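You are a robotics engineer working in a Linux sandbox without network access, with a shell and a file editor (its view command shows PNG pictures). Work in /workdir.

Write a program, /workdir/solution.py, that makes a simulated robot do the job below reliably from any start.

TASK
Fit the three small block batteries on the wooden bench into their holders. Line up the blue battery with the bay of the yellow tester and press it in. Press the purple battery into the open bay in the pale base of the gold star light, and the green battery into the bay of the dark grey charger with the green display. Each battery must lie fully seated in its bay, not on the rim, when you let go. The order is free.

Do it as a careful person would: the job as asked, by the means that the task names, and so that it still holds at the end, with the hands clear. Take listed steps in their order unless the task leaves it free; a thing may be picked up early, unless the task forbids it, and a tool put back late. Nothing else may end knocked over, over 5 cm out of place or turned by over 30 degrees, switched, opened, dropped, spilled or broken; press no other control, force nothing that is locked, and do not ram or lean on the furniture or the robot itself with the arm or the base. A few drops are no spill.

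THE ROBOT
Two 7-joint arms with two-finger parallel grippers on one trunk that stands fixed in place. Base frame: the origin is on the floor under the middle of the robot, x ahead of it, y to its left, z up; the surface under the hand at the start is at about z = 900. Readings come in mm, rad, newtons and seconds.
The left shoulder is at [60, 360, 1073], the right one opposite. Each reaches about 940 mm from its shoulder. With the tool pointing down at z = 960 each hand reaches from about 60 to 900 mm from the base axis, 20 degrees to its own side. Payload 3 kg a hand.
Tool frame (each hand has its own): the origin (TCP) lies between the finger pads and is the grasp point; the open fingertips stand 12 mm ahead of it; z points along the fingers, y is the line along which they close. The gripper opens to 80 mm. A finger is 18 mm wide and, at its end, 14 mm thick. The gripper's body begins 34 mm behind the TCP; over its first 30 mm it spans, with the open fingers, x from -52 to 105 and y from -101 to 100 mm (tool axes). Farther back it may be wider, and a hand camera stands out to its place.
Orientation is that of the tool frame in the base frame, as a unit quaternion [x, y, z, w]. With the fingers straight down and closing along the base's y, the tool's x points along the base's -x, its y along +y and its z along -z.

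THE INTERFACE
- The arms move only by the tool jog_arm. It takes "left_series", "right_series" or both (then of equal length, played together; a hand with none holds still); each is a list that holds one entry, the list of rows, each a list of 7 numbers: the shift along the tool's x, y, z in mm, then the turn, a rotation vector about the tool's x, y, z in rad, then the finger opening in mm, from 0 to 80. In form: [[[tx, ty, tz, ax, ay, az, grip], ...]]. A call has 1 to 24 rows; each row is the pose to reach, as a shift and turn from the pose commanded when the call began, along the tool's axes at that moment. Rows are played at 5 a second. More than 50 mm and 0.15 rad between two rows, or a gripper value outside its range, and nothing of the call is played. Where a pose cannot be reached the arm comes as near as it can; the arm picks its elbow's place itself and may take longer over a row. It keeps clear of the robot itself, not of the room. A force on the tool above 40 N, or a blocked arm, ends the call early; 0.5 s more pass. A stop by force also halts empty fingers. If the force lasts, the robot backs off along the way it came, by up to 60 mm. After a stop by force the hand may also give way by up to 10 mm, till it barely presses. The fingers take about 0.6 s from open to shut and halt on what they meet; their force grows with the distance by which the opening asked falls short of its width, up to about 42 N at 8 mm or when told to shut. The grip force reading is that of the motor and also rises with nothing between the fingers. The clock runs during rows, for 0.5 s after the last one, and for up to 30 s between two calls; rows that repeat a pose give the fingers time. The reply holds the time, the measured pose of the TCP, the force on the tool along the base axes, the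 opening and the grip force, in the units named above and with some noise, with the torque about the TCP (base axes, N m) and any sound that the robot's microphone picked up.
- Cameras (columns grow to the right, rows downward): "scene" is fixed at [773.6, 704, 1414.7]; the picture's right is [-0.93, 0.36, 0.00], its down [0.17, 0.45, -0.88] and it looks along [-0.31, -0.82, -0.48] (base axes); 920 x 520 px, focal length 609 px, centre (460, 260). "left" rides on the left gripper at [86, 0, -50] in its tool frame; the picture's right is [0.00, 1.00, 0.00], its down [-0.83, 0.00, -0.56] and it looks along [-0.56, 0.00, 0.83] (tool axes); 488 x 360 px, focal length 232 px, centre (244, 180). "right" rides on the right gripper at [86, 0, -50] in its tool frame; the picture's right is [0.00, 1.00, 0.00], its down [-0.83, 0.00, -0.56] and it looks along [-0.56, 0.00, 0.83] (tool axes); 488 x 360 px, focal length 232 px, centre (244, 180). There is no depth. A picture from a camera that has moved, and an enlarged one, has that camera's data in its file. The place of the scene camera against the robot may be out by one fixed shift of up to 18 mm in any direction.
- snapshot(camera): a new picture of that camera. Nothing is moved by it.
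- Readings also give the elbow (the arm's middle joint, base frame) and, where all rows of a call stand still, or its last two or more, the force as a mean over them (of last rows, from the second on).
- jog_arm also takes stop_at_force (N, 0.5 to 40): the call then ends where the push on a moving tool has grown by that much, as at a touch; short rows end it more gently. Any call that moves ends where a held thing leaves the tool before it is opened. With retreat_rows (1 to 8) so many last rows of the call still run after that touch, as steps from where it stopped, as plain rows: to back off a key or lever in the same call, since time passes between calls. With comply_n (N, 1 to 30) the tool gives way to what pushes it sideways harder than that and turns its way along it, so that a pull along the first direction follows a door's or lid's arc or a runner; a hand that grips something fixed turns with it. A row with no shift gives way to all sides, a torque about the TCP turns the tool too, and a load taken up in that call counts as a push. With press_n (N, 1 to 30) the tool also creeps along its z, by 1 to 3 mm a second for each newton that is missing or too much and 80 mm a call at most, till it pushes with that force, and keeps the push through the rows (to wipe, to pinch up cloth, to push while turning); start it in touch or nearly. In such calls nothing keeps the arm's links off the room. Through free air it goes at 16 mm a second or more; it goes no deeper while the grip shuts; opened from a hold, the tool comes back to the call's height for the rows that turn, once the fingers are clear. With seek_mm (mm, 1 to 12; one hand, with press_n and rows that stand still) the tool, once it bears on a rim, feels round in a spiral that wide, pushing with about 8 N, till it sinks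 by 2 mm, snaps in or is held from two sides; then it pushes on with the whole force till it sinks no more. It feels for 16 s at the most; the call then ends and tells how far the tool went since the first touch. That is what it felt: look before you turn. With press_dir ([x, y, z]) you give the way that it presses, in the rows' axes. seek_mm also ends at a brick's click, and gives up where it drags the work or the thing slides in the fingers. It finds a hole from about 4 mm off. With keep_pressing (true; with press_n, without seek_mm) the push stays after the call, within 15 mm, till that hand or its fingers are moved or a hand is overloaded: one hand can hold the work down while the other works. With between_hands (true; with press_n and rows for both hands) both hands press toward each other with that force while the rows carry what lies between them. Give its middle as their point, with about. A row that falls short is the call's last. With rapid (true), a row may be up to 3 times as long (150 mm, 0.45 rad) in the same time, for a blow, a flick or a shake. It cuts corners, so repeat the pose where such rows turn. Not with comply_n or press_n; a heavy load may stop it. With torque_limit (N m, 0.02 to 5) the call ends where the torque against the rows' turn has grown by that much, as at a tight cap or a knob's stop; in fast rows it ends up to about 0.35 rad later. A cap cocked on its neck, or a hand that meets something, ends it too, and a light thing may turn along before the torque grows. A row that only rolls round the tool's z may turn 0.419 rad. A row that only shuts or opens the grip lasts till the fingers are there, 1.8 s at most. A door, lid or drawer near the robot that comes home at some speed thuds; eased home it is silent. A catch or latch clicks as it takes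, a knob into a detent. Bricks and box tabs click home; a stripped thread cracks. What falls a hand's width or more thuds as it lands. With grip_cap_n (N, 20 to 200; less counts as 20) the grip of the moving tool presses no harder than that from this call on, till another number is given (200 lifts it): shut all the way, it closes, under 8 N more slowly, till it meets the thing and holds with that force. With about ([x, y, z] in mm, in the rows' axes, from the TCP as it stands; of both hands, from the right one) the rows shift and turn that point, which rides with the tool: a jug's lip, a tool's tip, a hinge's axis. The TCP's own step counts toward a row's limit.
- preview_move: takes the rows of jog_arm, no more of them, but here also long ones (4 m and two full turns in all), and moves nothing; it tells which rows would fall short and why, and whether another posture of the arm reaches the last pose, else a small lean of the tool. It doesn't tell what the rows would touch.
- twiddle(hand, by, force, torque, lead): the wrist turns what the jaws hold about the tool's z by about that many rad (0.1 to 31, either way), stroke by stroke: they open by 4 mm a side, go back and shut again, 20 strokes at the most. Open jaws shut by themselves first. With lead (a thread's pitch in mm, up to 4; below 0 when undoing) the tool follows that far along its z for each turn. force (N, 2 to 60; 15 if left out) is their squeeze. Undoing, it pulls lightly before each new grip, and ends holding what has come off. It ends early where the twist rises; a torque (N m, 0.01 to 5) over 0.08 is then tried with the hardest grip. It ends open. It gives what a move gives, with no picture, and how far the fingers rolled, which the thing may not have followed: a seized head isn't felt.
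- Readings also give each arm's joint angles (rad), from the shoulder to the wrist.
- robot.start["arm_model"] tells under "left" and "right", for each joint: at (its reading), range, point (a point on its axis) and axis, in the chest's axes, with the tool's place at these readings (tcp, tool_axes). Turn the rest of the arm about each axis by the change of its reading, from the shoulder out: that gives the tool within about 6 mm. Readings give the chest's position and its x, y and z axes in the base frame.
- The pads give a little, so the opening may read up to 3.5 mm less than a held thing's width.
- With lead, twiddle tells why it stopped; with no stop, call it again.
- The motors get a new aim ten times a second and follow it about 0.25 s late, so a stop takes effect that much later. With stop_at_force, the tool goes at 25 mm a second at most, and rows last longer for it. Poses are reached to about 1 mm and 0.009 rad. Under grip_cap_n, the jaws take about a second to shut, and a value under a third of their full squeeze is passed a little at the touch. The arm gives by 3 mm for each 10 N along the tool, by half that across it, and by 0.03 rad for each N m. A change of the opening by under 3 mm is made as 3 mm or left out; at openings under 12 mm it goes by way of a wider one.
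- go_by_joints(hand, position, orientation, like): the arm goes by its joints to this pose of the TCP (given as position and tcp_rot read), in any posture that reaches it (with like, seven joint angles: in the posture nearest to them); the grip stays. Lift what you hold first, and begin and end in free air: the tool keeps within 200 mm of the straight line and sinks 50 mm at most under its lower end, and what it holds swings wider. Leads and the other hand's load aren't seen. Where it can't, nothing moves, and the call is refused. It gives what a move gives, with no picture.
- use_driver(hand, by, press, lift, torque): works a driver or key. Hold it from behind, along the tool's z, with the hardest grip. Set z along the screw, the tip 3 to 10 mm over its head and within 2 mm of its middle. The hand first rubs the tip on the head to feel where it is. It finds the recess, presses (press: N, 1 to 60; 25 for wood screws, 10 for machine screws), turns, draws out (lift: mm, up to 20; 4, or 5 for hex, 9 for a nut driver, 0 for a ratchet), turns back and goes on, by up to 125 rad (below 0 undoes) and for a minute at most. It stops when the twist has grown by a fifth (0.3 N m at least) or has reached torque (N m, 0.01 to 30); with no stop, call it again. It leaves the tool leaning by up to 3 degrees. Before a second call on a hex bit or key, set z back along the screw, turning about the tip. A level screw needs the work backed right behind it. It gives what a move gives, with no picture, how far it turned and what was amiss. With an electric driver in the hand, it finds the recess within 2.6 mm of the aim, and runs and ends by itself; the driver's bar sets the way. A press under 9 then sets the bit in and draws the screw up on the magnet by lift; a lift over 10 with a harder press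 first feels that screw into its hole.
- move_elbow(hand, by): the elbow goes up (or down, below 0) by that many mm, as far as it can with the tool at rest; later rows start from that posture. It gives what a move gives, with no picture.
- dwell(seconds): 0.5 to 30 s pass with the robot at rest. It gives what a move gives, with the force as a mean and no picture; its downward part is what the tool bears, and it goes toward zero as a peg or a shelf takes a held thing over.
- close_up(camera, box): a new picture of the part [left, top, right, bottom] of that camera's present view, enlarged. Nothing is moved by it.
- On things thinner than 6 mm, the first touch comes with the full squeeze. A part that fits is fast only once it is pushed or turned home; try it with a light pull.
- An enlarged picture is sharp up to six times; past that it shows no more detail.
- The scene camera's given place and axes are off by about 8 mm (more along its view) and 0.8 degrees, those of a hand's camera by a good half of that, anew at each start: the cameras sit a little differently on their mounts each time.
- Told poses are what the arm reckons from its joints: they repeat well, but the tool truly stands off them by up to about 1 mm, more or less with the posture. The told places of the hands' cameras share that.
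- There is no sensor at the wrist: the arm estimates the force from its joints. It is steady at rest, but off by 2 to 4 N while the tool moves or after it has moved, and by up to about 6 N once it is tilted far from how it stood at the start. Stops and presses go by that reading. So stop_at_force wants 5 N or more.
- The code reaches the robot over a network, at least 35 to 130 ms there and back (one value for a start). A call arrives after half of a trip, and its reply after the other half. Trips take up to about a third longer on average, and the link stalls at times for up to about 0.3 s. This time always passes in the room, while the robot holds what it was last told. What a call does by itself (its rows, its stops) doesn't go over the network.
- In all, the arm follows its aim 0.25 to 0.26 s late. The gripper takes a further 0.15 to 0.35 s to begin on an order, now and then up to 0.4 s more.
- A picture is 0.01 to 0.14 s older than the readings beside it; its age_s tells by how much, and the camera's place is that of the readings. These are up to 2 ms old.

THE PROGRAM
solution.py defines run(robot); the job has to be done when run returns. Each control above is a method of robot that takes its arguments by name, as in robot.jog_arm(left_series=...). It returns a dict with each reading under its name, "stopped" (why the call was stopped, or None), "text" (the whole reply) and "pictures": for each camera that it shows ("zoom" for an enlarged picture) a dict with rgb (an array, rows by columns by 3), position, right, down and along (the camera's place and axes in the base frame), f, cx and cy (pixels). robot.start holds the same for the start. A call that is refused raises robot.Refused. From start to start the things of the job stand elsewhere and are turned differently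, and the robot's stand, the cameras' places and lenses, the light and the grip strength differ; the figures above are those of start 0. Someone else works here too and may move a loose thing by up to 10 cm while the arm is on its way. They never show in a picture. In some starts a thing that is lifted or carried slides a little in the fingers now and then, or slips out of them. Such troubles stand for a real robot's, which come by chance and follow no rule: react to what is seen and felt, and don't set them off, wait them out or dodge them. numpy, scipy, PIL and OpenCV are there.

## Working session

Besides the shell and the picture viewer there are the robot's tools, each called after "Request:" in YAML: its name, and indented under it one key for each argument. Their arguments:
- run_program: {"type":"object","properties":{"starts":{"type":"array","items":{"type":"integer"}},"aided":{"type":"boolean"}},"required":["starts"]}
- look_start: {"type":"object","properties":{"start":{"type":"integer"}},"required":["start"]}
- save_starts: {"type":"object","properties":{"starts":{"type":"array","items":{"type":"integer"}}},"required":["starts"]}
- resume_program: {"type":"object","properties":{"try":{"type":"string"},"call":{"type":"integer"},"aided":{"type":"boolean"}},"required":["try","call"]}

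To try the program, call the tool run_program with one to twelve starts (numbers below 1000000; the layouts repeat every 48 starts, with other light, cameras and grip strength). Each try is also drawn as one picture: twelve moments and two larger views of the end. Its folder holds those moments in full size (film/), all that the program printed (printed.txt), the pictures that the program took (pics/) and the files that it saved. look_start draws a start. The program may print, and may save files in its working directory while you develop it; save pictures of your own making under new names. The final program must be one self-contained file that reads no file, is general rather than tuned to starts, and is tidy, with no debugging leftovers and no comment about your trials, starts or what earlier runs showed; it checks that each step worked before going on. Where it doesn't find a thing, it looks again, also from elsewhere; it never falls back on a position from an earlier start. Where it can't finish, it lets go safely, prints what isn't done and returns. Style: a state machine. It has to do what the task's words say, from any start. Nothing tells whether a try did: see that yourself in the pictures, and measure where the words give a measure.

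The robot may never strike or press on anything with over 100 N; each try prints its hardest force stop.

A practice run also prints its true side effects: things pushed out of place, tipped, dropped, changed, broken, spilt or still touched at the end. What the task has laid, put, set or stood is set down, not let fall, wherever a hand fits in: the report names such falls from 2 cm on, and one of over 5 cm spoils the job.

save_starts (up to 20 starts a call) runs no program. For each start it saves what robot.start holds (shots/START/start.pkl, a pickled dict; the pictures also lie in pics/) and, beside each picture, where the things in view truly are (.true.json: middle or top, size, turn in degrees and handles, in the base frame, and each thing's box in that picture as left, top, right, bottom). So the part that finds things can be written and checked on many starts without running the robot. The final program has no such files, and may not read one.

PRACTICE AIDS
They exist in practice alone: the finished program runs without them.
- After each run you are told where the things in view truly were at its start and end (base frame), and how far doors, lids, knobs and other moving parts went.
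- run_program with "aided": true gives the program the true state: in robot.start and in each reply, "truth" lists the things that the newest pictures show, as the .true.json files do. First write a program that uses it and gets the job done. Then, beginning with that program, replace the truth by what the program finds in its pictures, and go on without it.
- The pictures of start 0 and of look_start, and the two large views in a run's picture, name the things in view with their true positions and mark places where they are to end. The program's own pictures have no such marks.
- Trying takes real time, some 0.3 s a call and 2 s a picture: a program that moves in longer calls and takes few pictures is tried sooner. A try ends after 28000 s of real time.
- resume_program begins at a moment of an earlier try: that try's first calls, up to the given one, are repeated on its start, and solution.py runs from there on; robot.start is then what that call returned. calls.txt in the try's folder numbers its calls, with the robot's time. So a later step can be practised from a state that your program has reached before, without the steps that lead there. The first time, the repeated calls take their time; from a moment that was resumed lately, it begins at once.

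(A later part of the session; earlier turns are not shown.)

Request:
run_program:
  starts: [333,334,335,336,337,339,340,343,345,346,348,351]

```text
start 333: the program ran to its end; ended at 347 s after 179 calls; force stops 0; side effects: none; picture: runs/033_start333/film.png
truly, at the start (base frame, mm): rechargeable battery middle [868.0, 155.0, 908.0], turned 123.0 degrees; battery tester bay top [853.0, 250.0, 930.0], turned -90.0 degrees; rechargeable battery middle [548.0, -91.0, 908.0], turned -164.0 degrees; star light battery bay top [843.0, -245.0, 922.0], turned -90.0 degrees; rechargeable battery middle [669.0, -188.0, 908.0], turned 147.0 degrees; battery charger bay top [830.0, 40.0, 932.0], turned -90.0 degrees; battery tester test key middle [762.0, 250.0, 931.0], slid to -0.0 (shut 0.0, open 2.0); star marquee light middle [878.0, -280.0, 1075.0], turned -90.0 degrees; battery tester middle [808.0, 250.0, 921.0], turned -90.0 degrees; star light battery lid middle [880.0, -245.0, 954.0], turned to 85.0 degrees (shut 0.0, open 85.0); star marquee light power switch middle [833.0, -340.0, 923.0], slid to -0.0 (shut 0.0, open 2.0); battery charger middle [810.0, 40.0, 922.0], turned -90.0 degrees
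truly, at the end (base frame, mm): rechargeable battery middle [853.0, 248.0, 939.0], turned -91.0 degrees; battery tester bay top [853.0, 248.0, 930.0], turned -91.0 degrees; rechargeable battery middle [843.0, -249.0, 931.0], turned -90.0 degrees; star light battery bay top [843.0, -249.0, 922.0], turned -89.0 degrees; rechargeable battery middle [830.0, 38.0, 941.0], turned -90.0 degrees; battery charger bay top [831.0, 38.0, 932.0], turned -91.0 degrees; bubble mix beaker middle [618.0, 650.0, 970.0], turned 180.0 degrees; battery tester test key middle [762.0, 249.0, 931.0], slid to -0.0 (shut 0.0, open 2.0)
truly, parts that move: battery tester test key slides from 0 (shut) to 2 (open) mm: -0 at the start, -0 to -0 on the way, -0 at the end; star light battery lid turns from 0 (shut) to 85 (open) degrees: 85 at the start, 85 to 85 on the way, 85 at the end; star marquee light power switch slides from 0 (shut) to 2 (open) mm: -0 at the start, -0 to -0 on the way, -0 at the end; bubble machine power switch slides from 0 (shut) to 2 (open) mm: -0 at the start, -0 to -0 on the way, -0 at the end; hire bench first drawer slides from 0 (shut) to 320 (open) mm: 0 at the start, 0 to 0 on the way, 0 at the end; bubble wand wheel turns from 0 (shut) to 360 (open) degrees: 0 at the start, 0 to 0 on the way, 0 at the end; hire bench second drawer slides from 0 (shut) to 320 (open) mm: 0 at the start, 0 to 0 on the way, 0 at the end; mirror ball globe turns from 0 (shut) to 360 (open) degrees: -0 at the start, -0 to -0 on the way, -0 at the end

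start 334: the program ran to its end; ended at 372 s after 213 calls; force stops 0; side effects: none; picture: runs/033_start334/film.png
truly, at the start (base frame, mm): rechargeable battery middle [723.0, 292.0, 908.0], turned 55.0 degrees; battery tester bay top [853.0, 200.0, 930.0], turned -90.0 degrees; rechargeable battery middle [534.0, -196.0, 908.0], turned 70.0 degrees; star light battery bay top [843.0, -295.0, 922.0], turned -90.0 degrees; rechargeable battery middle [547.0, -21.0, 908.0], turned 28.0 degrees; battery charger bay top [830.0, -10.0, 932.0], turned -90.0 degrees; battery tester test key middle [762.0, 200.0, 931.0], slid to -0.0 (shut 0.0, open 2.0); battery tester middle [808.0, 200.0, 921.0], turned -90.0 degrees; star marquee light power switch middle [833.0, -390.0, 923.0], slid to -0.0 (shut 0.0, open 2.0); hire bench second drawer middle [701.0, -143.0, 797.0], slid to 0.0 (shut 0.0, open 320.0); star light battery lid middle [880.0, -295.0, 954.0], turned to 85.0 degrees (shut 0.0, open 85.0); star marquee light middle [878.0, -330.0, 1075.0], turned -90.0 degrees; bubble mix beaker middle [618.0, 600.0, 970.0], turned 180.0 degrees
truly, at the end (base frame, mm): rechargeable battery middle [854.0, 197.0, 939.0], turned -90.0 degrees; battery tester bay top [854.0, 197.0, 930.0], turned -91.0 degrees; rechargeable battery middle [843.0, -296.0, 931.0], turned -90.0 degrees; star light battery bay top [843.0, -296.0, 922.0], turned -90.0 degrees; rechargeable battery middle [830.0, -11.0, 941.0], turned -90.0 degrees; battery charger bay top [830.0, -11.0, 932.0], turned -90.0 degrees; bubble mix beaker middle [618.0, 600.0, 970.0], turned 180.0 degrees; battery tester test key middle [763.0, 199.0, 931.0], slid to -0.0 (shut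 0.0, open 2.0)
truly, parts that move: battery tester test key slides from 0 (shut) to 2 (open) mm: -0 at the start, -0 to -0 on the way, -0 at the end; star marquee light power switch slides from 0 (shut) to 2 (open) mm: -0 at the start, -0 to -0 on the way, -0 at the end; hire bench second drawer slides from 0 (shut) to 320 (open) mm: 0 at the start, 0 to 0 on the way, 0 at the end; star light battery lid turns from 0 (shut) to 85 (open) degrees: 85 at the start, 85 to 85 on the way, 85 at the end; bubble machine power switch slides from 0 (shut) to 2 (open) mm: -0 at the start, -0 to -0 on the way, -0 at the end; bubble wand wheel turns from 0 (shut) to 360 (open) degrees: 0 at the start, 0 to 0 on the way, 0 at the end; hire bench first drawer slides from 0 (shut) to 320 (open) mm: 0 at the start, 0 to 0 on the way, 0 at the end; mirror ball globe turns from 0 (shut) to 360 (open) degrees: -0 at the start, -0 to -0 on the way, -0 at the end
The blue battery slipped out of the fingers; looking for it.
The blue battery slipped out of the fingers; looking for it.

start 335: the program ran to its end; ended at 314 s after 167 calls; force stops 0; side effects: none; picture: runs/033_start335/film.png
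truly, at the start (base frame, mm): rechargeable battery middle [599.0, 243.0, 908.0], turned -89.0 degrees; battery tester bay top [853.0, 150.0, 930.0], turned -90.0 degrees; rechargeable battery middle [617.0, -455.0, 908.0], turned -70.0 degrees; star light battery bay top [843.0, -345.0, 922.0], turned -90.0 degrees; rechargeable battery middle [549.0, 70.0, 908.0], turned 149.0 degrees; battery charger bay top [830.0, -60.0, 932.0], turned -90.0 degrees; battery tester test key middle [762.0, 150.0, 931.0], slid to -0.0 (shut 0.0, open 2.0); battery tester middle [808.0, 150.0, 921.0], turned -90.0 degrees; star marquee light middle [878.0, -380.0, 1075.0], turned -90.0 degrees; star light battery lid middle [880.0, -345.0, 954.0], turned to 85.0 degrees (shut 0.0, open 85.0); battery charger middle [810.0, -60.0, 922.0], turned -90.0 degrees; star marquee light power switch middle [833.0, -440.0, 923.0], slid to -0.0 (shut 0.0, open 2.0)
truly, at the end (base frame, mm): rechargeable battery middle [853.0, 147.0, 939.0], turned -90.0 degrees; battery tester bay top [853.0, 148.0, 930.0], turned -91.0 degrees; rechargeable battery middle [844.0, -346.0, 931.0], turned -88.0 degrees; star light battery bay top [843.0, -346.0, 922.0], turned -90.0 degrees; rechargeable battery middle [830.0, -61.0, 941.0], turned -90.0 degrees; battery charger bay top [830.0, -61.0, 932.0], turned -90.0 degrees
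truly, parts that move: battery tester test key slides from 0 (shut) to 2 (open) mm: -0 at the start, -0 to -0 on the way, -0 at the end; star light battery lid turns from 0 (shut) to 85 (open) degrees: 85 at the start, 85 to 85 on the way, 85 at the end; star marquee light power switch slides from 0 (shut) to 2 (open) mm: -0 at the start, -0 to -0 on the way, -0 at the end; bubble wand wheel turns from 0 (shut) to 360 (open) degrees: 0 at the start, 0 to 0 on the way, 0 at the end; hire bench first drawer slides from 0 (shut) to 320 (open) mm: 0 at the start, 0 to 0 on the way, 0 at the end; hire bench second drawer slides from 0 (shut) to 320 (open) mm: 0 at the start, 0 to 0 on the way, 0 at the end; mirror ball globe turns from 0 (shut) to 360 (open) degrees: -0 at the start, -0 to -0 on the way, -0 at the end

start 336: the program ran to its end; ended at 308 s after 241 calls; force stops 0; side effects: none; picture: runs/033_start336/film.png
truly, at the start (base frame, mm): rechargeable battery middle [594.0, 268.0, 908.0], turned -103.0 degrees; battery tester bay top [803.0, 150.0, 930.0], turned -90.0 degrees; rechargeable battery middle [655.0, -357.0, 908.0], turned 153.0 degrees; star light battery bay top [793.0, -345.0, 922.0], turned -90.0 degrees; rechargeable battery middle [501.0, 19.0, 908.0], turned -18.0 degrees; battery charger bay top [780.0, -60.0, 932.0], turned -90.0 degrees; star marquee light middle [828.0, -380.0, 1075.0], turned -90.0 degrees; battery tester test key middle [712.0, 150.0, 931.0], slid to -0.0 (shut 0.0, open 2.0); star marquee light power switch middle [783.0, -440.0, 923.0], slid to -0.0 (shut 0.0, open 2.0); star light battery lid middle [831.0, -345.0, 954.0], turned to 85.0 degrees (shut 0.0, open 85.0); battery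 tester middle [758.0, 150.0, 921.0], turned -90.0 degrees; bubble mix beaker middle [568.0, 550.0, 970.0], turned 180.0 degrees; hire bench second drawer middle [651.0, -193.0, 797.0], slid to 0.0 (shut 0.0, open 320.0); bubble wand wheel middle [823.0, 470.0, 1060.0], turned to 0.0 degrees (shut 0.0, open 360.0); bubble machine power switch middle [888.0, 410.0, 1103.0], slid to -0.0 (shut 0.0, open 2.0)
truly, at the end (base frame, mm): rechargeable battery middle [804.0, 148.0, 939.0], turned -90.0 degrees; battery tester bay top [803.0, 148.0, 930.0], turned -91.0 degrees; rechargeable battery middle [793.0, -347.0, 931.0], turned -90.0 degrees; star light battery bay top [793.0, -347.0, 922.0], turned -90.0 degrees; rechargeable battery middle [780.0, -61.0, 941.0], turned -90.0 degrees; battery charger bay top [780.0, -60.0, 932.0], turned -90.0 degrees; bubble mix beaker middle [568.0, 550.0, 970.0], turned 180.0 degrees; bubble wand wheel middle [823.0, 470.0, 1060.0], turned to 0.0 degrees (shut 0.0, open 360.0); star marquee light power switch middle [783.0, -442.0, 923.0], slid to -0.0 (shut 0.0, open 2.0); bubble feed cup middle [793.0, 470.0, 951.0], turned -180.0 degrees; battery tester test key middle [712.0, 150.0, 931.0], slid to -0.0 (shut 0.0, open 2.0); star marquee light middle [828.0, -381.0, 1075.0], turned -90.0 degrees; hire bench first drawer middle [651.0, 342.0, 797.0], slid to 0.0 (shut 0.0, open 320.0); bubble machine power switch middle [888.0, 410.0, 1103.0], slid to -0.0 (shut 0.0, open 2.0); star light battery lid middle [830.0, -346.0, 954.0], turned to 85.0 degrees (shut 0.0, open 85.0)
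truly, parts that move: battery tester test key slides from 0 (shut) to 2 (open) mm: -0 at the start, -0 to -0 on the way, -0 at the end; star marquee light power switch slides from 0 (shut) to 2 (open) mm: -0 at the start, -0 to -0 on the way, -0 at the end; star light battery lid turns from 0 (shut) to 85 (open) degrees: 85 at the start, 85 to 85 on the way, 85 at the end; hire bench second drawer slides from 0 (shut) to 320 (open) mm: 0 at the start, 0 to 0 on the way, 0 at the end; bubble wand wheel turns from 0 (shut) to 360 (open) degrees: 0 at the start, 0 to 0 on the way, 0 at the end; bubble machine power switch slides from 0 (shut) to 2 (open) mm: -0 at the start, -0 to -0 on the way, -0 at the end; hire bench first drawer slides from 0 (shut) to 320 (open) mm: 0 at the start, 0 to 0 on the way, 0 at the end

start 337: the program ran to its end; ended at 242 s after 129 calls; force stops 0; side effects: none; picture: runs/033_start337/film.png
truly, at the start (base frame, mm): rechargeable battery middle [687.0, 93.0, 908.0], turned -41.0 degrees; battery tester bay top [853.0, 250.0, 930.0], turned -90.0 degrees; rechargeable battery middle [817.0, -85.0, 908.0], turned -70.0 degrees; star light battery bay top [843.0, -245.0, 922.0], turned -90.0 degrees; rechargeable battery middle [716.0, -59.0, 908.0], turned -66.0 degrees; battery charger bay top [830.0, 40.0, 932.0], turned -90.0 degrees; star marquee light middle [878.0, -280.0, 1075.0], turned -90.0 degrees; star light battery lid middle [880.0, -245.0, 954.0], turned to 85.0 degrees (shut 0.0, open 85.0); star marquee light power switch middle [833.0, -340.0, 923.0], slid to -0.0 (shut 0.0, open 2.0); battery tester test key middle [762.0, 250.0, 931.0], slid to -0.0 (shut 0.0, open 2.0); hire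 bench second drawer middle [701.0, -93.0, 797.0], slid to 0.0 (shut 0.0, open 320.0); battery charger middle [810.0, 40.0, 922.0], turned -90.0 degrees; battery tester middle [808.0, 250.0, 921.0], turned -90.0 degrees
truly, at the end (base frame, mm): rechargeable battery middle [854.0, 248.0, 939.0], turned -91.0 degrees; battery tester bay top [853.0, 249.0, 930.0], turned -91.0 degrees; rechargeable battery middle [843.0, -246.0, 931.0], turned -91.0 degrees; star light battery bay top [843.0, -246.0, 922.0], turned -90.0 degrees; rechargeable battery middle [830.0, 39.0, 941.0], turned -90.0 degrees; battery charger bay top [830.0, 39.0, 932.0], turned -91.0 degrees; bubble mix beaker middle [618.0, 650.0, 970.0], turned 180.0 degrees; battery tester test key middle [762.0, 250.0, 931.0], slid to -0.0 (shut 0.0, open 2.0)
truly, parts that move: star light battery lid turns from 0 (shut) to 85 (open) degrees: 85 at the start, 85 to 85 on the way, 85 at the end; star marquee light power switch slides from 0 (shut) to 2 (open) mm: -0 at the start, -0 to -0 on the way, -0 at the end; battery tester test key slides from 0 (shut) to 2 (open) mm: -0 at the start, -0 to -0 on the way, -0 at the end; hire bench second drawer slides from 0 (shut) to 320 (open) mm: 0 at the start, 0 to 0 on the way, 0 at the end; bubble machine power switch slides from 0 (shut) to 2 (open) mm: -0 at the start, -0 to -0 on the way, -0 at the end; hire bench first drawer slides from 0 (shut) to 320 (open) mm: 0 at the start, 0 to 0 on the way, 0 at the end; bubble wand wheel turns from 0 (shut) to 360 (open) degrees: 0 at the start, 0 to 0 on the way, 0 at the end; mirror ball globe turns from 0 (shut) to 360 (open) degrees: -0 at the start, -0 to -0 on the way, -0 at the end

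start 339: the program ran to its end; ended at 309 s after 170 calls; force stops 0; side effects: none; picture: runs/033_start339/film.png
truly, at the start (base frame, mm): rechargeable battery middle [698.0, 292.0, 908.0], turned -3.0 degrees; battery tester bay top [903.0, 200.0, 930.0], turned -90.0 degrees; rechargeable battery middle [665.0, -449.0, 908.0], turned 95.0 degrees; star light battery bay top [893.0, -295.0, 922.0], turned -90.0 degrees; rechargeable battery middle [646.0, -194.0, 908.0], turned -9.0 degrees; battery charger bay top [880.0, -10.0, 932.0], turned -90.0 degrees; battery tester test key middle [812.0, 200.0, 931.0], slid to -0.0 (shut 0.0, open 2.0)
truly, at the end (base frame, mm): rechargeable battery middle [903.0, 197.0, 939.0], turned -90.0 degrees; battery tester bay top [903.0, 198.0, 930.0], turned -91.0 degrees; rechargeable battery middle [893.0, -296.0, 931.0], turned -90.0 degrees; star light battery bay top [893.0, -296.0, 922.0], turned -90.0 degrees; rechargeable battery middle [881.0, -12.0, 941.0], turned -90.0 degrees; battery charger bay top [881.0, -11.0, 932.0], turned -91.0 degrees
truly, parts that move: battery tester test key slides from 0 (shut) to 2 (open) mm: -0 at the start, -0 to -0 on the way, -0 at the end; hire bench first drawer slides from 0 (shut) to 320 (open) mm: 0 at the start, 0 to 0 on the way, 0 at the end; bubble wand wheel turns from 0 (shut) to 360 (open) degrees: 0 at the start, 0 to 0 on the way, 0 at the end; star light battery lid turns from 0 (shut) to 85 (open) degrees: 85 at the start, 85 to 85 on the way, 85 at the end; star marquee light power switch slides from 0 (shut) to 2 (open) mm: -0 at the start, -0 to -0 on the way, -0 at the end; hire bench second drawer slides from 0 (shut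) to 320 (open) mm: 0 at the start, 0 to 0 on the way, 0 at the end; mirror ball globe turns from 0 (shut) to 360 (open) degrees: -0 at the start, -0 to -0 on the way, -0 at the end

start 340: the program ran to its end; ended at 958 s after 456 calls; force stops 0; side effects: none; picture: runs/033_start340/film.png
truly, at the start (base frame, mm): rechargeable battery middle [734.0, 306.0, 908.0], turned 94.0 degrees; battery tester bay top [853.0, 200.0, 930.0], turned -90.0 degrees; rechargeable battery middle [572.0, -382.0, 908.0], turned 91.0 degrees; star light battery bay top [843.0, -295.0, 922.0], turned -90.0 degrees; rechargeable battery middle [623.0, 61.0, 908.0], turned -120.0 degrees; battery charger bay top [830.0, -10.0, 932.0], turned -90.0 degrees; battery tester test key middle [762.0, 200.0, 931.0], slid to -0.0 (shut 0.0, open 2.0); battery tester middle [808.0, 200.0, 921.0], turned -90.0 degrees; battery charger middle [810.0, -10.0, 922.0], turned -90.0 degrees; bubble machine power switch middle [938.0, 460.0, 1103.0], slid to -0.0 (shut 0.0, open 2.0); bubble wand wheel middle [873.0, 520.0, 1060.0], turned to 0.0 degrees (shut 0.0, open 360.0)
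truly, at the end (base frame, mm): rechargeable battery middle [853.0, 198.0, 939.0], turned -91.0 degrees; battery tester bay top [853.0, 198.0, 930.0], turned -91.0 degrees; rechargeable battery middle [843.0, -296.0, 931.0], turned -90.0 degrees; star light battery bay top [843.0, -295.0, 922.0], turned -90.0 degrees; rechargeable battery middle [831.0, -12.0, 941.0], turned -91.0 degrees; battery charger bay top [831.0, -12.0, 932.0], turned -91.0 degrees; bubble mix beaker middle [618.0, 600.0, 970.0], turned 180.0 degrees; battery tester test key middle [762.0, 199.0, 931.0], slid to -0.0 (shut 0.0, open 2.0)
truly, parts that move: battery tester test key slides from 0 (shut) to 2 (open) mm: -0 at the start, -0 to -0 on the way, -0 at the end; bubble machine power switch slides from 0 (shut) to 2 (open) mm: -0 at the start, -0 to -0 on the way, -0 at the end; bubble wand wheel turns from 0 (shut) to 360 (open) degrees: 0 at the start, 0 to 0 on the way, 0 at the end; hire bench first drawer slides from 0 (shut) to 320 (open) mm: 0 at the start, 0 to 0 on the way, 0 at the end; star light battery lid turns from 0 (shut) to 85 (open) degrees: 85 at the start, 85 to 85 on the way, 85 at the end; star marquee light power switch slides from 0 (shut) to 2 (open) mm: -0 at the start, -0 to -0 on the way, -0 at the end; hire bench second drawer slides from 0 (shut) to 320 (open) mm: 0 at the start, 0 to 0 on the way, 0 at the end; mirror ball globe turns from 0 (shut) to 360 (open) degrees: -0 at the start, -0 to -0 on the way, -0 at the end
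The blue battery slipped out of the fingers; looking for it.
The blue battery slipped out of the fingers; looking for it.
The blue battery slipped out of the fingers; looking for it.
The blue battery slipped out of the fingers; looking for it.
The blue battery slipped out of the fingers; looking for it.
The blue battery slipped out of the fingers; looking for it.
The purple battery slipped out of the fingers; looking for it.
The purple battery slipped out of the fingers; looking for it.

start 343: the program ran to its end; ended at 259 s after 140 calls; force stops 0; side effects: none; picture: runs/033_start343/film.png
truly, at the start (base frame, mm): rechargeable battery middle [614.0, 76.0, 908.0], turned -122.0 degrees; battery tester bay top [853.0, 200.0, 930.0], turned -90.0 degrees; rechargeable battery middle [746.0, -261.0, 908.0], turned -162.0 degrees; star light battery bay top [843.0, -295.0, 922.0], turned -90.0 degrees; rechargeable battery middle [780.0, -132.0, 908.0], turned -97.0 degrees; battery charger bay top [830.0, -10.0, 932.0], turned -90.0 degrees; battery tester test key middle [762.0, 200.0, 931.0], slid to -0.0 (shut 0.0, open 2.0); battery tester middle [808.0, 200.0, 921.0], turned -90.0 degrees; hire bench second drawer middle [701.0, -143.0, 797.0], slid to 0.0 (shut 0.0, open 320.0); star marquee light power switch middle [833.0, -390.0, 923.0], slid to -0.0 (shut 0.0, open 2.0)
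truly, at the end (base frame, mm): rechargeable battery middle [854.0, 198.0, 939.0], turned -90.0 degrees; battery tester bay top [853.0, 198.0, 930.0], turned -91.0 degrees; rechargeable battery middle [844.0, -297.0, 931.0], turned -90.0 degrees; star light battery bay top [843.0, -297.0, 922.0], turned -90.0 degrees; rechargeable battery middle [831.0, -12.0, 941.0], turned -90.0 degrees; battery charger bay top [830.0, -11.0, 932.0], turned -91.0 degrees; battery tester test key middle [762.0, 199.0, 931.0], slid to -0.0 (shut 0.0, open 2.0)
truly, parts that move: battery tester test key slides from 0 (shut) to 2 (open) mm: -0 at the start, -0 to -0 on the way, -0 at the end; hire bench second drawer slides from 0 (shut) to 320 (open) mm: 0 at the start, 0 to 0 on the way, 0 at the end; star marquee light power switch slides from 0 (shut) to 2 (open) mm: -0 at the start, -0 to -0 on the way, -0 at the end; bubble machine power switch slides from 0 (shut) to 2 (open) mm: -0 at the start, -0 to -0 on the way, -0 at the end; bubble wand wheel turns from 0 (shut) to 360 (open) degrees: 0 at the start, 0 to 0 on the way, 0 at the end; hire bench first drawer slides from 0 (shut) to 320 (open) mm: 0 at the start, 0 to 0 on the way, 0 at the end; star light battery lid turns from 0 (shut) to 85 (open) degrees: 85 at the start, 85 to 85 on the way, 85 at the end; mirror ball power switch slides from 0 (shut) to 2 (open) mm: -0 at the start, -0 to -0 on the way, -0 at the end

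start 345: the program ran to its end; ended at 308 s after 205 calls; force stops 0; side effects: none; picture: runs/033_start345/film.png
truly, at the start (base frame, mm): rechargeable battery middle [573.0, 57.0, 908.0], turned -173.0 degrees; battery tester bay top [853.0, 200.0, 930.0], turned -90.0 degrees; rechargeable battery middle [558.0, -173.0, 908.0], turned -54.0 degrees; star light battery bay top [843.0, -295.0, 922.0], turned -90.0 degrees; rechargeable battery middle [665.0, 105.0, 908.0], turned -58.0 degrees; battery charger bay top [830.0, -10.0, 932.0], turned -90.0 degrees; battery tester test key middle [762.0, 200.0, 931.0], slid to -0.0 (shut 0.0, open 2.0); battery tester middle [808.0, 200.0, 921.0], turned -90.0 degrees; star marquee light middle [878.0, -330.0, 1075.0], turned -90.0 degrees; star light battery lid middle [880.0, -295.0, 954.0], turned to 85.0 degrees (shut 0.0, open 85.0); battery charger middle [810.0, -10.0, 922.0], turned -90.0 degrees; star marquee light power switch middle [833.0, -390.0, 923.0], slid to -0.0 (shut 0.0, open 2.0); hire bench first drawer middle [701.0, 392.0, 797.0], slid to 0.0 (shut 0.0, open 320.0); bubble mix beaker middle [618.0, 600.0, 970.0], turned 180.0 degrees
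truly, at the end (base frame, mm): rechargeable battery middle [853.0, 198.0, 939.0], turned -91.0 degrees; battery tester bay top [853.0, 198.0, 930.0], turned -91.0 degrees; rechargeable battery middle [843.0, -296.0, 931.0], turned -90.0 degrees; star light battery bay top [843.0, -296.0, 922.0], turned -90.0 degrees; rechargeable battery middle [830.0, -12.0, 941.0], turned -90.0 degrees; battery charger bay top [831.0, -12.0, 932.0], turned -91.0 degrees; bubble mix beaker middle [618.0, 600.0, 970.0], turned 180.0 degrees; battery tester test key middle [762.0, 199.0, 931.0], slid to -0.0 (shut 0.0, open 2.0)
truly, parts that move: battery tester test key slides from 0 (shut) to 2 (open) mm: -0 at the start, -0 to -0 on the way, -0 at the end; star light battery lid turns from 0 (shut) to 85 (open) degrees: 85 at the start, 85 to 85 on the way, 85 at the end; star marquee light power switch slides from 0 (shut) to 2 (open) mm: -0 at the start, -0 to -0 on the way, -0 at the end; hire bench first drawer slides from 0 (shut) to 320 (open) mm: 0 at the start, 0 to 0 on the way, 0 at the end; bubble machine power switch slides from 0 (shut) to 2 (open) mm: -0 at the start, -0 to -0 on the way, -0 at the end; bubble wand wheel turns from 0 (shut) to 360 (open) degrees: 0 at the start, 0 to 0 on the way, 0 at the end; hire bench second drawer slides from 0 (shut) to 320 (open) mm: 0 at the start, 0 to 0 on the way, 0 at the end

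start 346: the program ran to its end; ended at 310 s after 174 calls; force stops 0; side effects: none; picture: runs/033_start346/film.png
truly, at the start (base frame, mm): rechargeable battery middle [539.0, 25.0, 908.0], turned 101.0 degrees; battery tester bay top [853.0, 200.0, 930.0], turned -90.0 degrees; rechargeable battery middle [581.0, -395.0, 908.0], turned -16.0 degrees; star light battery bay top [843.0, -295.0, 922.0], turned -90.0 degrees; rechargeable battery middle [817.0, 77.0, 908.0], turned -38.0 degrees; battery charger bay top [830.0, -10.0, 932.0], turned -90.0 degrees; battery tester test key middle [762.0, 200.0, 931.0], slid to -0.0 (shut 0.0, open 2.0); battery tester middle [808.0, 200.0, 921.0], turned -90.0 degrees; battery charger middle [810.0, -10.0, 922.0], turned -90.0 degrees; bubble wand wheel middle [873.0, 520.0, 1060.0], turned to 0.0 degrees (shut 0.0, open 360.0); hire bench first drawer middle [701.0, 392.0, 797.0], slid to 0.0 (shut 0.0, open 320.0); bubble feed cup middle [843.0, 520.0, 951.0], turned 180.0 degrees; bubble machine middle [898.0, 520.0, 1000.0], turned -90.0 degrees
truly, at the end (base frame, mm): rechargeable battery middle [854.0, 198.0, 939.0], turned -90.0 degrees; battery tester bay top [853.0, 198.0, 930.0], turned -91.0 degrees; rechargeable battery middle [844.0, -296.0, 931.0], turned -90.0 degrees; star light battery bay top [843.0, -296.0, 922.0], turned -90.0 degrees; rechargeable battery middle [831.0, -13.0, 941.0], turned -91.0 degrees; battery charger bay top [831.0, -13.0, 932.0], turned -92.0 degrees; battery tester test key middle [762.0, 199.0, 931.0], slid to -0.0 (shut 0.0, open 2.0)
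truly, parts that move: battery tester test key slides from 0 (shut) to 2 (open) mm: -0 at the start, -0 to -0 on the way, -0 at the end; bubble wand wheel turns from 0 (shut) to 360 (open) degrees: 0 at the start, 0 to 0 on the way, 0 at the end; hire bench first drawer slides from 0 (shut) to 320 (open) mm: 0 at the start, 0 to 0 on the way, 0 at the end; star light battery lid turns from 0 (shut) to 85 (open) degrees: 85 at the start, 85 to 85 on the way, 85 at the end; star marquee light power switch slides from 0 (shut) to 2 (open) mm: -0 at the start, -0 to -0 on the way, -0 at the end; hire bench second drawer slides from 0 (shut) to 320 (open) mm: 0 at the start, 0 to 0 on the way, 0 at the end; mirror ball power switch slides from 0 (shut) to 2 (open) mm: -0 at the start, -0 to -0 on the way, -0 at the end; mirror ball globe turns from 0 (shut) to 360 (open) degrees: -0 at the start, -0 to -0 on the way, -0 at the end

start 348: the program ran to its end; ended at 257 s after 150 calls; force stops 0; side effects: none; picture: runs/033_start348/film.png
truly, at the start (base frame, mm): rechargeable battery middle [772.0, 358.0, 908.0], turned -62.0 degrees; battery tester bay top [853.0, 200.0, 930.0], turned -90.0 degrees; rechargeable battery middle [593.0, -126.0, 908.0], turned 80.0 degrees; star light battery bay top [843.0, -295.0, 922.0], turned -90.0 degrees; rechargeable battery middle [683.0, 62.0, 908.0], turned -39.0 degrees; battery charger bay top [830.0, -10.0, 932.0], turned -90.0 degrees; battery tester test key middle [762.0, 200.0, 931.0], slid to -0.0 (shut 0.0, open 2.0); battery tester middle [808.0, 200.0, 921.0], turned -90.0 degrees; star marquee light middle [878.0, -330.0, 1075.0], turned -90.0 degrees; star light battery lid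 middle [880.0, -295.0, 954.0], turned to 85.0 degrees (shut 0.0, open 85.0); star marquee light power switch middle [833.0, -390.0, 923.0], slid to -0.0 (shut 0.0, open 2.0); bubble mix beaker middle [618.0, 600.0, 970.0], turned 180.0 degrees; bubble wand wheel middle [873.0, 520.0, 1060.0], turned to 0.0 degrees (shut 0.0, open 360.0); hire bench second drawer middle [701.0, -143.0, 797.0], slid to 0.0 (shut 0.0, open 320.0); hire bench first drawer middle [701.0, 392.0, 797.0], slid to 0.0 (shut 0.0, open 320.0); bubble machine power switch middle [938.0, 460.0, 1103.0], slid to -0.0 (shut 0.0, open 2.0)
truly, at the end (base frame, mm): rechargeable battery middle [854.0, 197.0, 939.0], turned -90.0 degrees; battery tester bay top [853.0, 198.0, 930.0], turned -91.0 degrees; rechargeable battery middle [843.0, -296.0, 931.0], turned -90.0 degrees; star light battery bay top [843.0, -296.0, 922.0], turned -90.0 degrees; rechargeable battery middle [830.0, -12.0, 941.0], turned -90.0 degrees; battery charger bay top [831.0, -12.0, 932.0], turned -91.0 degrees; bubble mix beaker middle [618.0, 600.0, 970.0], turned 180.0 degrees; battery tester test key middle [762.0, 199.0, 931.0], slid to -0.0 (shut 0.0, open 2.0)
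truly, parts that move: battery tester test key slides from 0 (shut) to 2 (open) mm: -0 at the start, -0 to -0 on the way, -0 at the end; star light battery lid turns from 0 (shut) to 85 (open) degrees: 85 at the start, 85 to 85 on the way, 85 at the end; star marquee light power switch slides from 0 (shut) to 2 (open) mm: -0 at the start, -0 to -0 on the way, -0 at the end; bubble wand wheel turns from 0 (shut) to 360 (open) degrees: 0 at the start, 0 to 0 on the way, 0 at the end; hire bench second drawer slides from 0 (shut) to 320 (open) mm: 0 at the start, 0 to 0 on the way, 0 at the end; hire bench first drawer slides from 0 (shut) to 320 (open) mm: 0 at the start, 0 to 0 on the way, 0 at the end; bubble machine power switch slides from 0 (shut) to 2 (open) mm: -0 at the start, -0 to -0 on the way, -0 at the end

start 351: the program ran to its end; ended at 396 s after 211 calls; force stops 0; side effects: none; picture: runs/033_start351/film.png
truly, at the start (base frame, mm): rechargeable battery middle [572.0, 264.0, 908.0], turned 54.0 degrees; battery tester bay top [853.0, 250.0, 930.0], turned -90.0 degrees; rechargeable battery middle [684.0, -162.0, 908.0], turned 164.0 degrees; star light battery bay top [843.0, -245.0, 922.0], turned -90.0 degrees; rechargeable battery middle [541.0, -58.0, 908.0], turned 131.0 degrees; battery charger bay top [830.0, 40.0, 932.0], turned -90.0 degrees; battery tester test key middle [762.0, 250.0, 931.0], slid to -0.0 (shut 0.0, open 2.0); battery tester middle [808.0, 250.0, 921.0], turned -90.0 degrees; battery charger middle [810.0, 40.0, 922.0], turned -90.0 degrees
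truly, at the end (base frame, mm): rechargeable battery middle [854.0, 248.0, 939.0], turned -90.0 degrees; battery tester bay top [854.0, 247.0, 930.0], turned -91.0 degrees; rechargeable battery middle [843.0, -247.0, 931.0], turned -90.0 degrees; star light battery bay top [843.0, -247.0, 922.0], turned -90.0 degrees; rechargeable battery middle [831.0, 39.0, 941.0], turned -91.0 degrees; battery charger bay top [831.0, 38.0, 932.0], turned -91.0 degrees; battery tester test key middle [763.0, 249.0, 931.0], slid to -0.0 (shut 0.0, open 2.0)
truly, parts that move: battery tester test key slides from 0 (shut) to 2 (open) mm: -0 at the start, -0 to -0 on the way, -0 at the end; bubble machine power switch slides from 0 (shut) to 2 (open) mm: -0 at the start, -0 to -0 on the way, -0 at the end; hire bench first drawer slides from 0 (shut) to 320 (open) mm: 0 at the start, 0 to 0 on the way, 0 at the end; bubble wand wheel turns from 0 (shut) to 360 (open) degrees: 0 at the start, 0 to 0 on the way, 0 at the end; hire bench second drawer slides from 0 (shut) to 320 (open) mm: 0 at the start, 0 to 0 on the way, 0 at the end; star light battery lid turns from 0 (shut) to 85 (open) degrees: 85 at the start, 85 to 85 on the way, 85 at the end; star marquee light power switch slides from 0 (shut) to 2 (open) mm: -0 at the start, -0 to -0 on the way, -0 at the end; mirror ball globe turns from 0 (shut) to 360 (open) degrees: -0 at the start, -0 to -0 on the way, -0 at the end
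The purple battery slipped out of the fingers; looking for it.
```

```bash
cd /workdir; python sm.py 'runs/033_*' 700
```

```text
033_start333 SURVEY bay? |BLUE LAY FIT |GREEN LAY FIT |PURPLE LAY FIT |rev fin u0
033_start334 SURVEY |BLUE L P A G lay (stop) <('stopped in row 9 (left hand): the held th> REC w L L P A G lay (stop) <('stopped in row 6 (left hand): the held th> REC w L LAY FIT |GREEN LAY FIT |PURPLE L P A G lay set (stop) w FIT |rev fin u0
033_start335 SURVEY |BLUE FIT |GREEN LAY FIT |PURPLE L P A bat? w L LAY FIT |rev fin u0
033_start336 SURVEY |BLUE L P A G C pv <NoWay()> REC lay pv <NoWay()> REC lay pv <NoWay()> REC set w FIT |GREEN LAY FIT |PURPLE LAY FIT |rev fin u0
033_start337 SURVEY |BLUE LAY FIT |GREEN FIT |PURPLE FIT |rev fin u0
033_start339 SURVEY |BLUE LAY FIT |GREEN LAY FIT |PURPLE LAY FIT |rev fin u0
033_start340 SURVEY |BLUE L P A G lay (stop) <('stopped in row 11 (left hand): the held t> REC w L P A G lay (stop) <('stopped in row 8 (left hand): the held th> REC w L P A G lay (stop) <('stopped in row 9 (left hand): the held th> REC w L P A G lay (stop) <('stopped in row 5 (left hand): the held th> REC w LAY L P A G C (stop) <('stopped in row 10 (left hand): the held t> REC w LAY L P A G C (stop) <('stopped in row 6 (left hand): the held th> REC w FIT |GREEN FIT |PURPLE { L SURVEY }* L L SURVEY L SURVEY L P A G lay (stop) <('stopped in row 8 (right hand): the held t> REC w { L }* P A G lay (stop) <('stopped in row 7 (right hand): the held t> REC w L SURVEY L FIT |rev fin u0
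033_start343 SURVEY |BLUE FIT |GREEN FIT |PURPLE LAY FIT |rev fin u1
033_start345 SURVEY |BLUE L P A bat? w L LAY FIT |GREEN FIT |PURPLE L P A G C pv <NoWay()> REC lay pv set w (stop) <('fell short')> REC w L (stop) <('the hand did not get clear of the bench')> REC w (stop) FIT |rev fin u1
033_start346 SURVEY |BLUE LAY FIT |GREEN LAY FIT |PURPLE LAY FIT |rev fin u1
033_start348 SURVEY |BLUE FIT |GREEN L P A bat? w L FIT |PURPLE LAY FIT |rev fin u0
033_start351 SURVEY bay? |BLUE LAY L P A bat? w L FIT |GREEN LAY FIT |PURPLE LAY L P A G C (stop) <('stopped in row 9 (right hand): the held t> REC w FIT |rev fin u1
```

```bash
cd /workdir && sed -n '/locate purple/,$p' runs/033_start340/log.txt | grep -v 'survey\|choose' | cut -c1-130 | head -60; ls runs/033_start340/pics | grep png | tail -62 | tr '\n' ' '; echo; sed -n '/plan purple/,$p' runs/033_start345/log.txt | grep -v 'PREVIEW\|bat ' | cut -c1-220 | head -32
```

```text
== locate purple left [797.7  -9.5 993.4   0.4  41.9] [ 0.6  0.7 -0.2  1.4 -0.5  0.4 -2.2]
== locate purple right [ 570. -130. 1130.    0.   42.] [ 1.1 -0.3 -0.6  2.4 -1.   0.5 -1.9]
== locate purple right [ 570. -130. 1130.    0.   42.] [ 1.1 -0.3 -0.6  2.4 -1.   0.5 -1.9]
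== locate purple right [ 690. -260. 1130.   -0.   42.] [ 1.7 -0.2 -1.5  2.2 -0.8  0.3 -2.3]
   lies [ 570.9 -381.9  908.2] yaw 90.0 sl 0.0 [0. 0. 1.] 
== locate purple right [ 509.9 -377.1 1049.9   -2.4   20.2] [ 1.  -0.7 -1.   2.6 -0.9  0.8 -2.5]
== locate purple right [ 690. -260. 1130.   -0.   42.] [ 1.7 -0.2 -1.5  2.2 -0.8  0.3 -2.4]
== locate purple right [ 690. -260. 1130.   -0.   42.] [ 1.7 -0.1 -1.5  2.2 -0.7  0.3 -2.4]
   bat [ 571.1 -382.4  908.9] yaw 91.2 sl 0.3 h 135.5 
   lies [ 571.1 -382.4  908.9] yaw 91.2 sl 0.3 [0. 0. 1.] 
== plan purple right [ 509.3 -378.2 1050.5   -2.2   19.9] [ 0.9 -0.7 -1.   2.6 -0.9  0.8 -2.5]
   grip right (1, -1, 0, 3, 7, 0, 0) for_bay False cpu 0.5
== approach purple right [ 509.3 -378.2 1050.5   -2.2   19.9] [ 0.9 -0.7 -1.   2.6 -0.9  0.8 -2.5]
   bat [ 571.3 -383.8  907.7] yaw 91.3 sl 0.0 h 33.7 
== pick_up purple right [ 571.3 -383.8  914.5 -268.7    0. ] [ 0.4  0.1 -0.4  2.3  0.1  0.7  1.4]
   width 25.5 24.6
== lay_out purple right [ 571.3 -383.8  914.5 -268.7    0. ] [ 0.4  0.1 -0.4  2.3  0.1  0.7  1.4]
   STOP stopped in row 8 (right hand): the held thing left the tool; the commanded pose is now the measured one [571.7, -384.0, 92
   HINDERED Hindered('stopped in row 8 (right hand): the held thing left the tool; the commanded pose is now the measured one')
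== recover purple right [ 571.7 -384.   929.7 -119.2    0.1] [ 0.2  0.1 -0.2  2.3  0.   0.7 -1.1]
== withdraw purple right [ 571.7 -384.   929.7 -119.2    0.1] [ 0.2  0.1 -0.2  2.3  0.   0.7 -1.1]
== locate purple right [ 571.7 -384.   959.7 -119.2    0.1] [ 0.2  0.  -0.2  2.3  0.   0.8 -1.1]
   lies [ 570.7 -383.3  908.2] yaw 48.0 sl 0.0 [0. 0. 1.] 
== locate purple right [ 507.6 -379.6 1049.8   -2.7   20.1] [ 0.4 -0.5 -0.5  2.7 -0.4  0.6 -2.9]
   lies [ 570.7 -383.3  908.2] yaw 48.0 sl 0.0 [0. 0. 1.] 
== locate purple right [ 507.1 -380.9 1049.6   -2.7   20. ] [ 0.4 -0.5 -0.5  2.7 -0.4  0.6 -2.9]
   bat [ 571.  -382.9  908.6] yaw 44.9 sl 0.3 h 135.8 
   lies [ 571.  -382.9  908.6] yaw -135.1 sl 0.3 [ 0. -0.  1.] 
== plan purple right [ 507.  -380.9 1050.6   -2.7   19.9] [ 0.4 -0.5 -0.5  2.7 -0.4  0.6 -2.9]
   grip right (0, -1, 0, 3, 7, 0, 0) for_bay False cpu 0.4
== approach purple right [ 507.  -380.9 1050.6   -2.7   19.9] [ 0.4 -0.5 -0.5  2.7 -0.4  0.6 -2.9]
   bat [ 571.5 -384.2  908.2] yaw -135.1 sl 0.3 h 33.5 
== pick_up purple right [ 570.1 -385.6  915.  -225.1    0. ] [-0.1  0.1  0.   2.3 -0.   0.7  0.7]
   width 47.4 24.9
== lay_out purple right [ 570.1 -385.6  915.  -225.1    0. ] [-0.1  0.1  0.   2.3 -0.   0.7  0.7]
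   STOP stopped in row 7 (right hand): the held thing left the tool; the commanded pose is now the measured one [636.1, -347.5, 93
   HINDERED Hindered('stopped in row 7 (right hand): the held thing left the tool; the commanded pose is now the measured one')
== recover purple right [ 636.1 -347.5  930.5 -206.3    0.3] [-0.   0.3  0.1  2.1 -0.   0.8  0.5]
== withdraw purple right [ 636.1 -347.5  930.5 -206.3    0.3] [-0.   0.3  0.1  2.1 -0.   0.8  0.5]
== locate purple right [ 636.1 -347.5  960.5 -206.3    0.3] [-0.   0.2  0.1  2.1 -0.   0.8  0.5]
== locate purple right [ 690. -260. 1130.   -0.   42.] [ 0.3 -0.  -0.2  2.2 -0.4  0.2 -2.6]
   lies [ 586.7 -371.6  908.2] yaw 48.0 sl 0.0 [0. 0. 1.] 
== locate purple right [ 524.  -367.1 1049.7   -1.1   19.9] [ 0.3 -0.4 -0.3  2.6 -0.2  0.5 -3. ]
   bat [ 586.8 -371.3  908.5] yaw 49.4 sl 0.2 h 134.9 
   lies [ 586.8 -371.3  908.5] yaw -130.6 sl 0.2 [-0. -0.  1.] 
== plan purple right [ 522.7 -370.1 1049.6   -1.    19.9] [ 0.3 -0.4 -0.3  2.6 -0.2  0.5 -3. ]
   grip right (0, 1, 42, 11.9, 7, 0, 0) for_bay True cpu 0.0
== approach purple right [ 522.7 -370.1 1049.6   -1.    19.9] [ 0.3 -0.4 -0.3  2.6 -0.2  0.5 -3. ]
   bat [ 587.7 -371.8  908.7] yaw -130.5 sl 0.1 h 42.4 
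   bat [ 587.9 -372.1  908.2] yaw -130.4 sl 0.1 h 12.2 
== pick_up purple right [ 588.2 -372.4  927.2  -40.7   41.9] [-0.3  0.1  0.3  2.4 -1.6  0.5 -1. ]
   width 42.9 24.6
== carry purple right [ 588.2 -372.4  927.2  -40.7   41.9] [-0.3  0.1  0.3  2.4 -1.6  0.5 -1. ]
   bay [ 841.8 -293.   922.6] yaw -90.1 sl 0.0 
== line_up purple right [ 716.4 -290.3  966.5   -0.1   42.4] [-0.3  0.4  0.3  2.  -1.5  0.1 -1.7]
   bay [ 842.4 -293.1  922.7] yaw -90.1 sl 0.0 
   bat [ 806.7 -292.3  945.1] yaw -90.3 sl 0.4 h 13.4 
== insert purple right [ 807.6 -292.4  965.3   -0.6   41.9] [-0.4  0.6  0.4  1.8 -1.2  0.2 -2.1]
   press [843.5, -293.5, 950.6] [-0.7, 1.7, 12.2] 42.9
   bat [ 841.9 -292.2  929.4] yaw -90.0 sl 4.0 h 14.1 
213_zoom.png 219_zoom.png 223_zoom.png 227_left.png 228_zoom.png 236_zoom.png 240_zoom.png 242_zoom.png 246_zoom.png 248_zoom.png 253_zoom.png 258_zoom.png 265_right.png 271_left.png 278_right.png 285_right.png 292_left.png 295_left.png 302_right.png 305_right.png 311_left.png 318_right.png 325_right.png 331_left.png 334_left.png 341_right.png 344_right.png 351_left.png 357_right.png 364_right.png 365_zoom.png 368_right.png 374_left.png 381_right.png 387_right.png 394_left.png 400_right.png 407_right.png 408_zoom.png 413_zoom.png 425_right.png 426_zoom.png 429_right.png 430_zoom.png 433_right.png 434_zoom.png 439_zoom.png 450_right.png 457_left.png 463_right.png 466_right.png 467_zoom.png 470_right.png 471_zoom.png 476_zoom.png 479_zoom.png 483_zoom.png 485_zoom.png 490_zoom.png 494_zoom.png 500_right.png 507_left.png 
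== plan purple right [ 496.2 -195.  1049.8   20.7   20.2] [ 1.  -0.4 -0.6  2.6 -0.5  0.6 -2.8]
   grip right (0, 1, 42, 11.9, 7, 0, 0) for_bay True cpu 0.0
== approach purple right [ 496.2 -195.  1049.8   20.7   20.2] [ 1.  -0.4 -0.6  2.6 -0.5  0.6 -2.8]
== pick_up purple right [ 555.9 -169.4  926.7   36.4   42.1] [ 2.5 -0.3 -2.2  2.7 -0.1 -0.4 -3.5]
   width 43.2 26.2
== carry purple right [ 555.9 -169.4  926.7   36.4   42.1] [ 2.5 -0.3 -2.2  2.7 -0.1 -0.4 -3.5]
   HINDERED NoWay()
== recover purple right [ 555.9 -169.4  926.7   36.4   42.1] [ 2.5 -0.3 -2.2  2.7 -0.1 -0.4 -3.5]
== lay_out purple right [ 555.9 -169.4  926.7   36.4   42.1] [ 2.5 -0.3 -2.2  2.7 -0.1 -0.4 -3.5]
== set_down purple right [ 673.3 -347.2  938.4    0.7   42.3] [ 2.9 -0.3 -2.7  2.4  0.5 -0.3 -3.6]
== withdraw purple right [ 673.3 -347.2  926.1    0.7   42.3] [ 2.9 -0.4 -2.7  2.4  0.5 -0.4 -3.6]
   STOP None [672.7, -348.3, 933.4] [-1.2, 2.5, 1.5] 54.2 clock: 216.0 left_position: [451.6, 379.8, 1188.4] left_tcp_rot: [0.0, 1.0, -0.004, 0.0] left_force: [-0.6, -0.5, -0.8] left_wrist_torque: [0.24, -0.22, -0.09] 
   HINDERED Hindered('fell short')
== recover purple right [ 672.7 -348.3  933.4    0.7   42.3] [ 2.9 -0.4 -2.7  2.4  0.5 -0.3 -3.6]
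== withdraw purple right [ 672.7 -348.3  933.4    0.7   42.3] [ 2.9 -0.4 -2.7  2.4  0.5 -0.3 -3.6]
== locate purple right [ 672.7 -348.3  963.4    0.7   42.3] [ 2.9 -0.3 -2.7  2.4  0.5 -0.3 -3.6]
   STOP None [671.9, -349.5, 978.0] [-0.5, 0.6, 1.5] 54.2 clock: 218.3 left_position: [451.8, 379.9, 1188.3] left_tcp_rot: [0.0, 1.0, -0.004, 0.0] left_force: [-1.0, -0.4, -1.1] left_wrist_torque: [0.16, -0.2, -0.05] l
   HINDERED Hindered('the hand did not get clear of the bench')
== recover purple right [ 671.9 -349.5  978.     1.2   43. ] [ 2.9 -0.2 -2.7  2.4  0.5 -0.2 -3.6]
== withdraw purple right [ 671.9 -349.5  978.     1.2   43. ] [ 2.9 -0.2 -2.7  2.4  0.5 -0.2 -3.6]
   STOP None [670.6, -350.6, 997.2] [-0.5, 0.6, 1.1] 54.2 clock: 219.3 left_position: [451.7, 379.9, 1188.3] left_tcp_rot: [0.0, 1.0, -0.004, 0.0] left_force: [-0.8, -1.3, -2.1] left_wrist_torque: [0.28, -0.12, -0.11] 
== locate purple right [ 670.6 -350.6  997.2    1.8   43.1] [ 2.9 -0.2 -2.7  2.4  0.5 -0.2 -3.6]
   UNTWIST right [ 1.6  1.2 -2.3  2.2  0.8  1.9 -0.9] [-0.4 -0.6  0.3  2.3  0.2  1.4 -0.2] [ 450.3 -380.5 1190.2 -180.     0. ]
   lies [ 670.8 -346.6  908.3] yaw -88.8 sl 0.2 [-0.  0.  1.] 
== plan purple right [ 608.6 -346.3 1049.5    1.3   20. ] [ 0.4 -0.1 -0.4  2.4 -0.1  0.5 -3.1]
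   grip right (0, 1, 42, 11.9, 7, 0, 0) for_bay True cpu 0.0
== approach purple right [ 608.6 -346.3 1049.5    1.3   20. ] [ 0.4 -0.1 -0.4  2.4 -0.1  0.5 -3.1]
== pick_up purple right [ 673.4 -346.3  926.6    1.1   42.1] [-0.1  0.3  0.1  2.4  0.2 -0.3 -3.3]
   width 43.2 25.8
== carry purple right [ 673.4 -346.3  926.6    1.1   42.1] [-0.1  0.3  0.1  2.4  0.2 -0.3 -3.3]
   bay [ 841.6 -292.4  920.6] yaw -89.5 sl 0.0 
== line_up purple right [ 713.6 -292.1  965.2    0.7   41.9] [ 0.3  0.3 -0.2  2.2  0.3 -0.2 -3.3]
```

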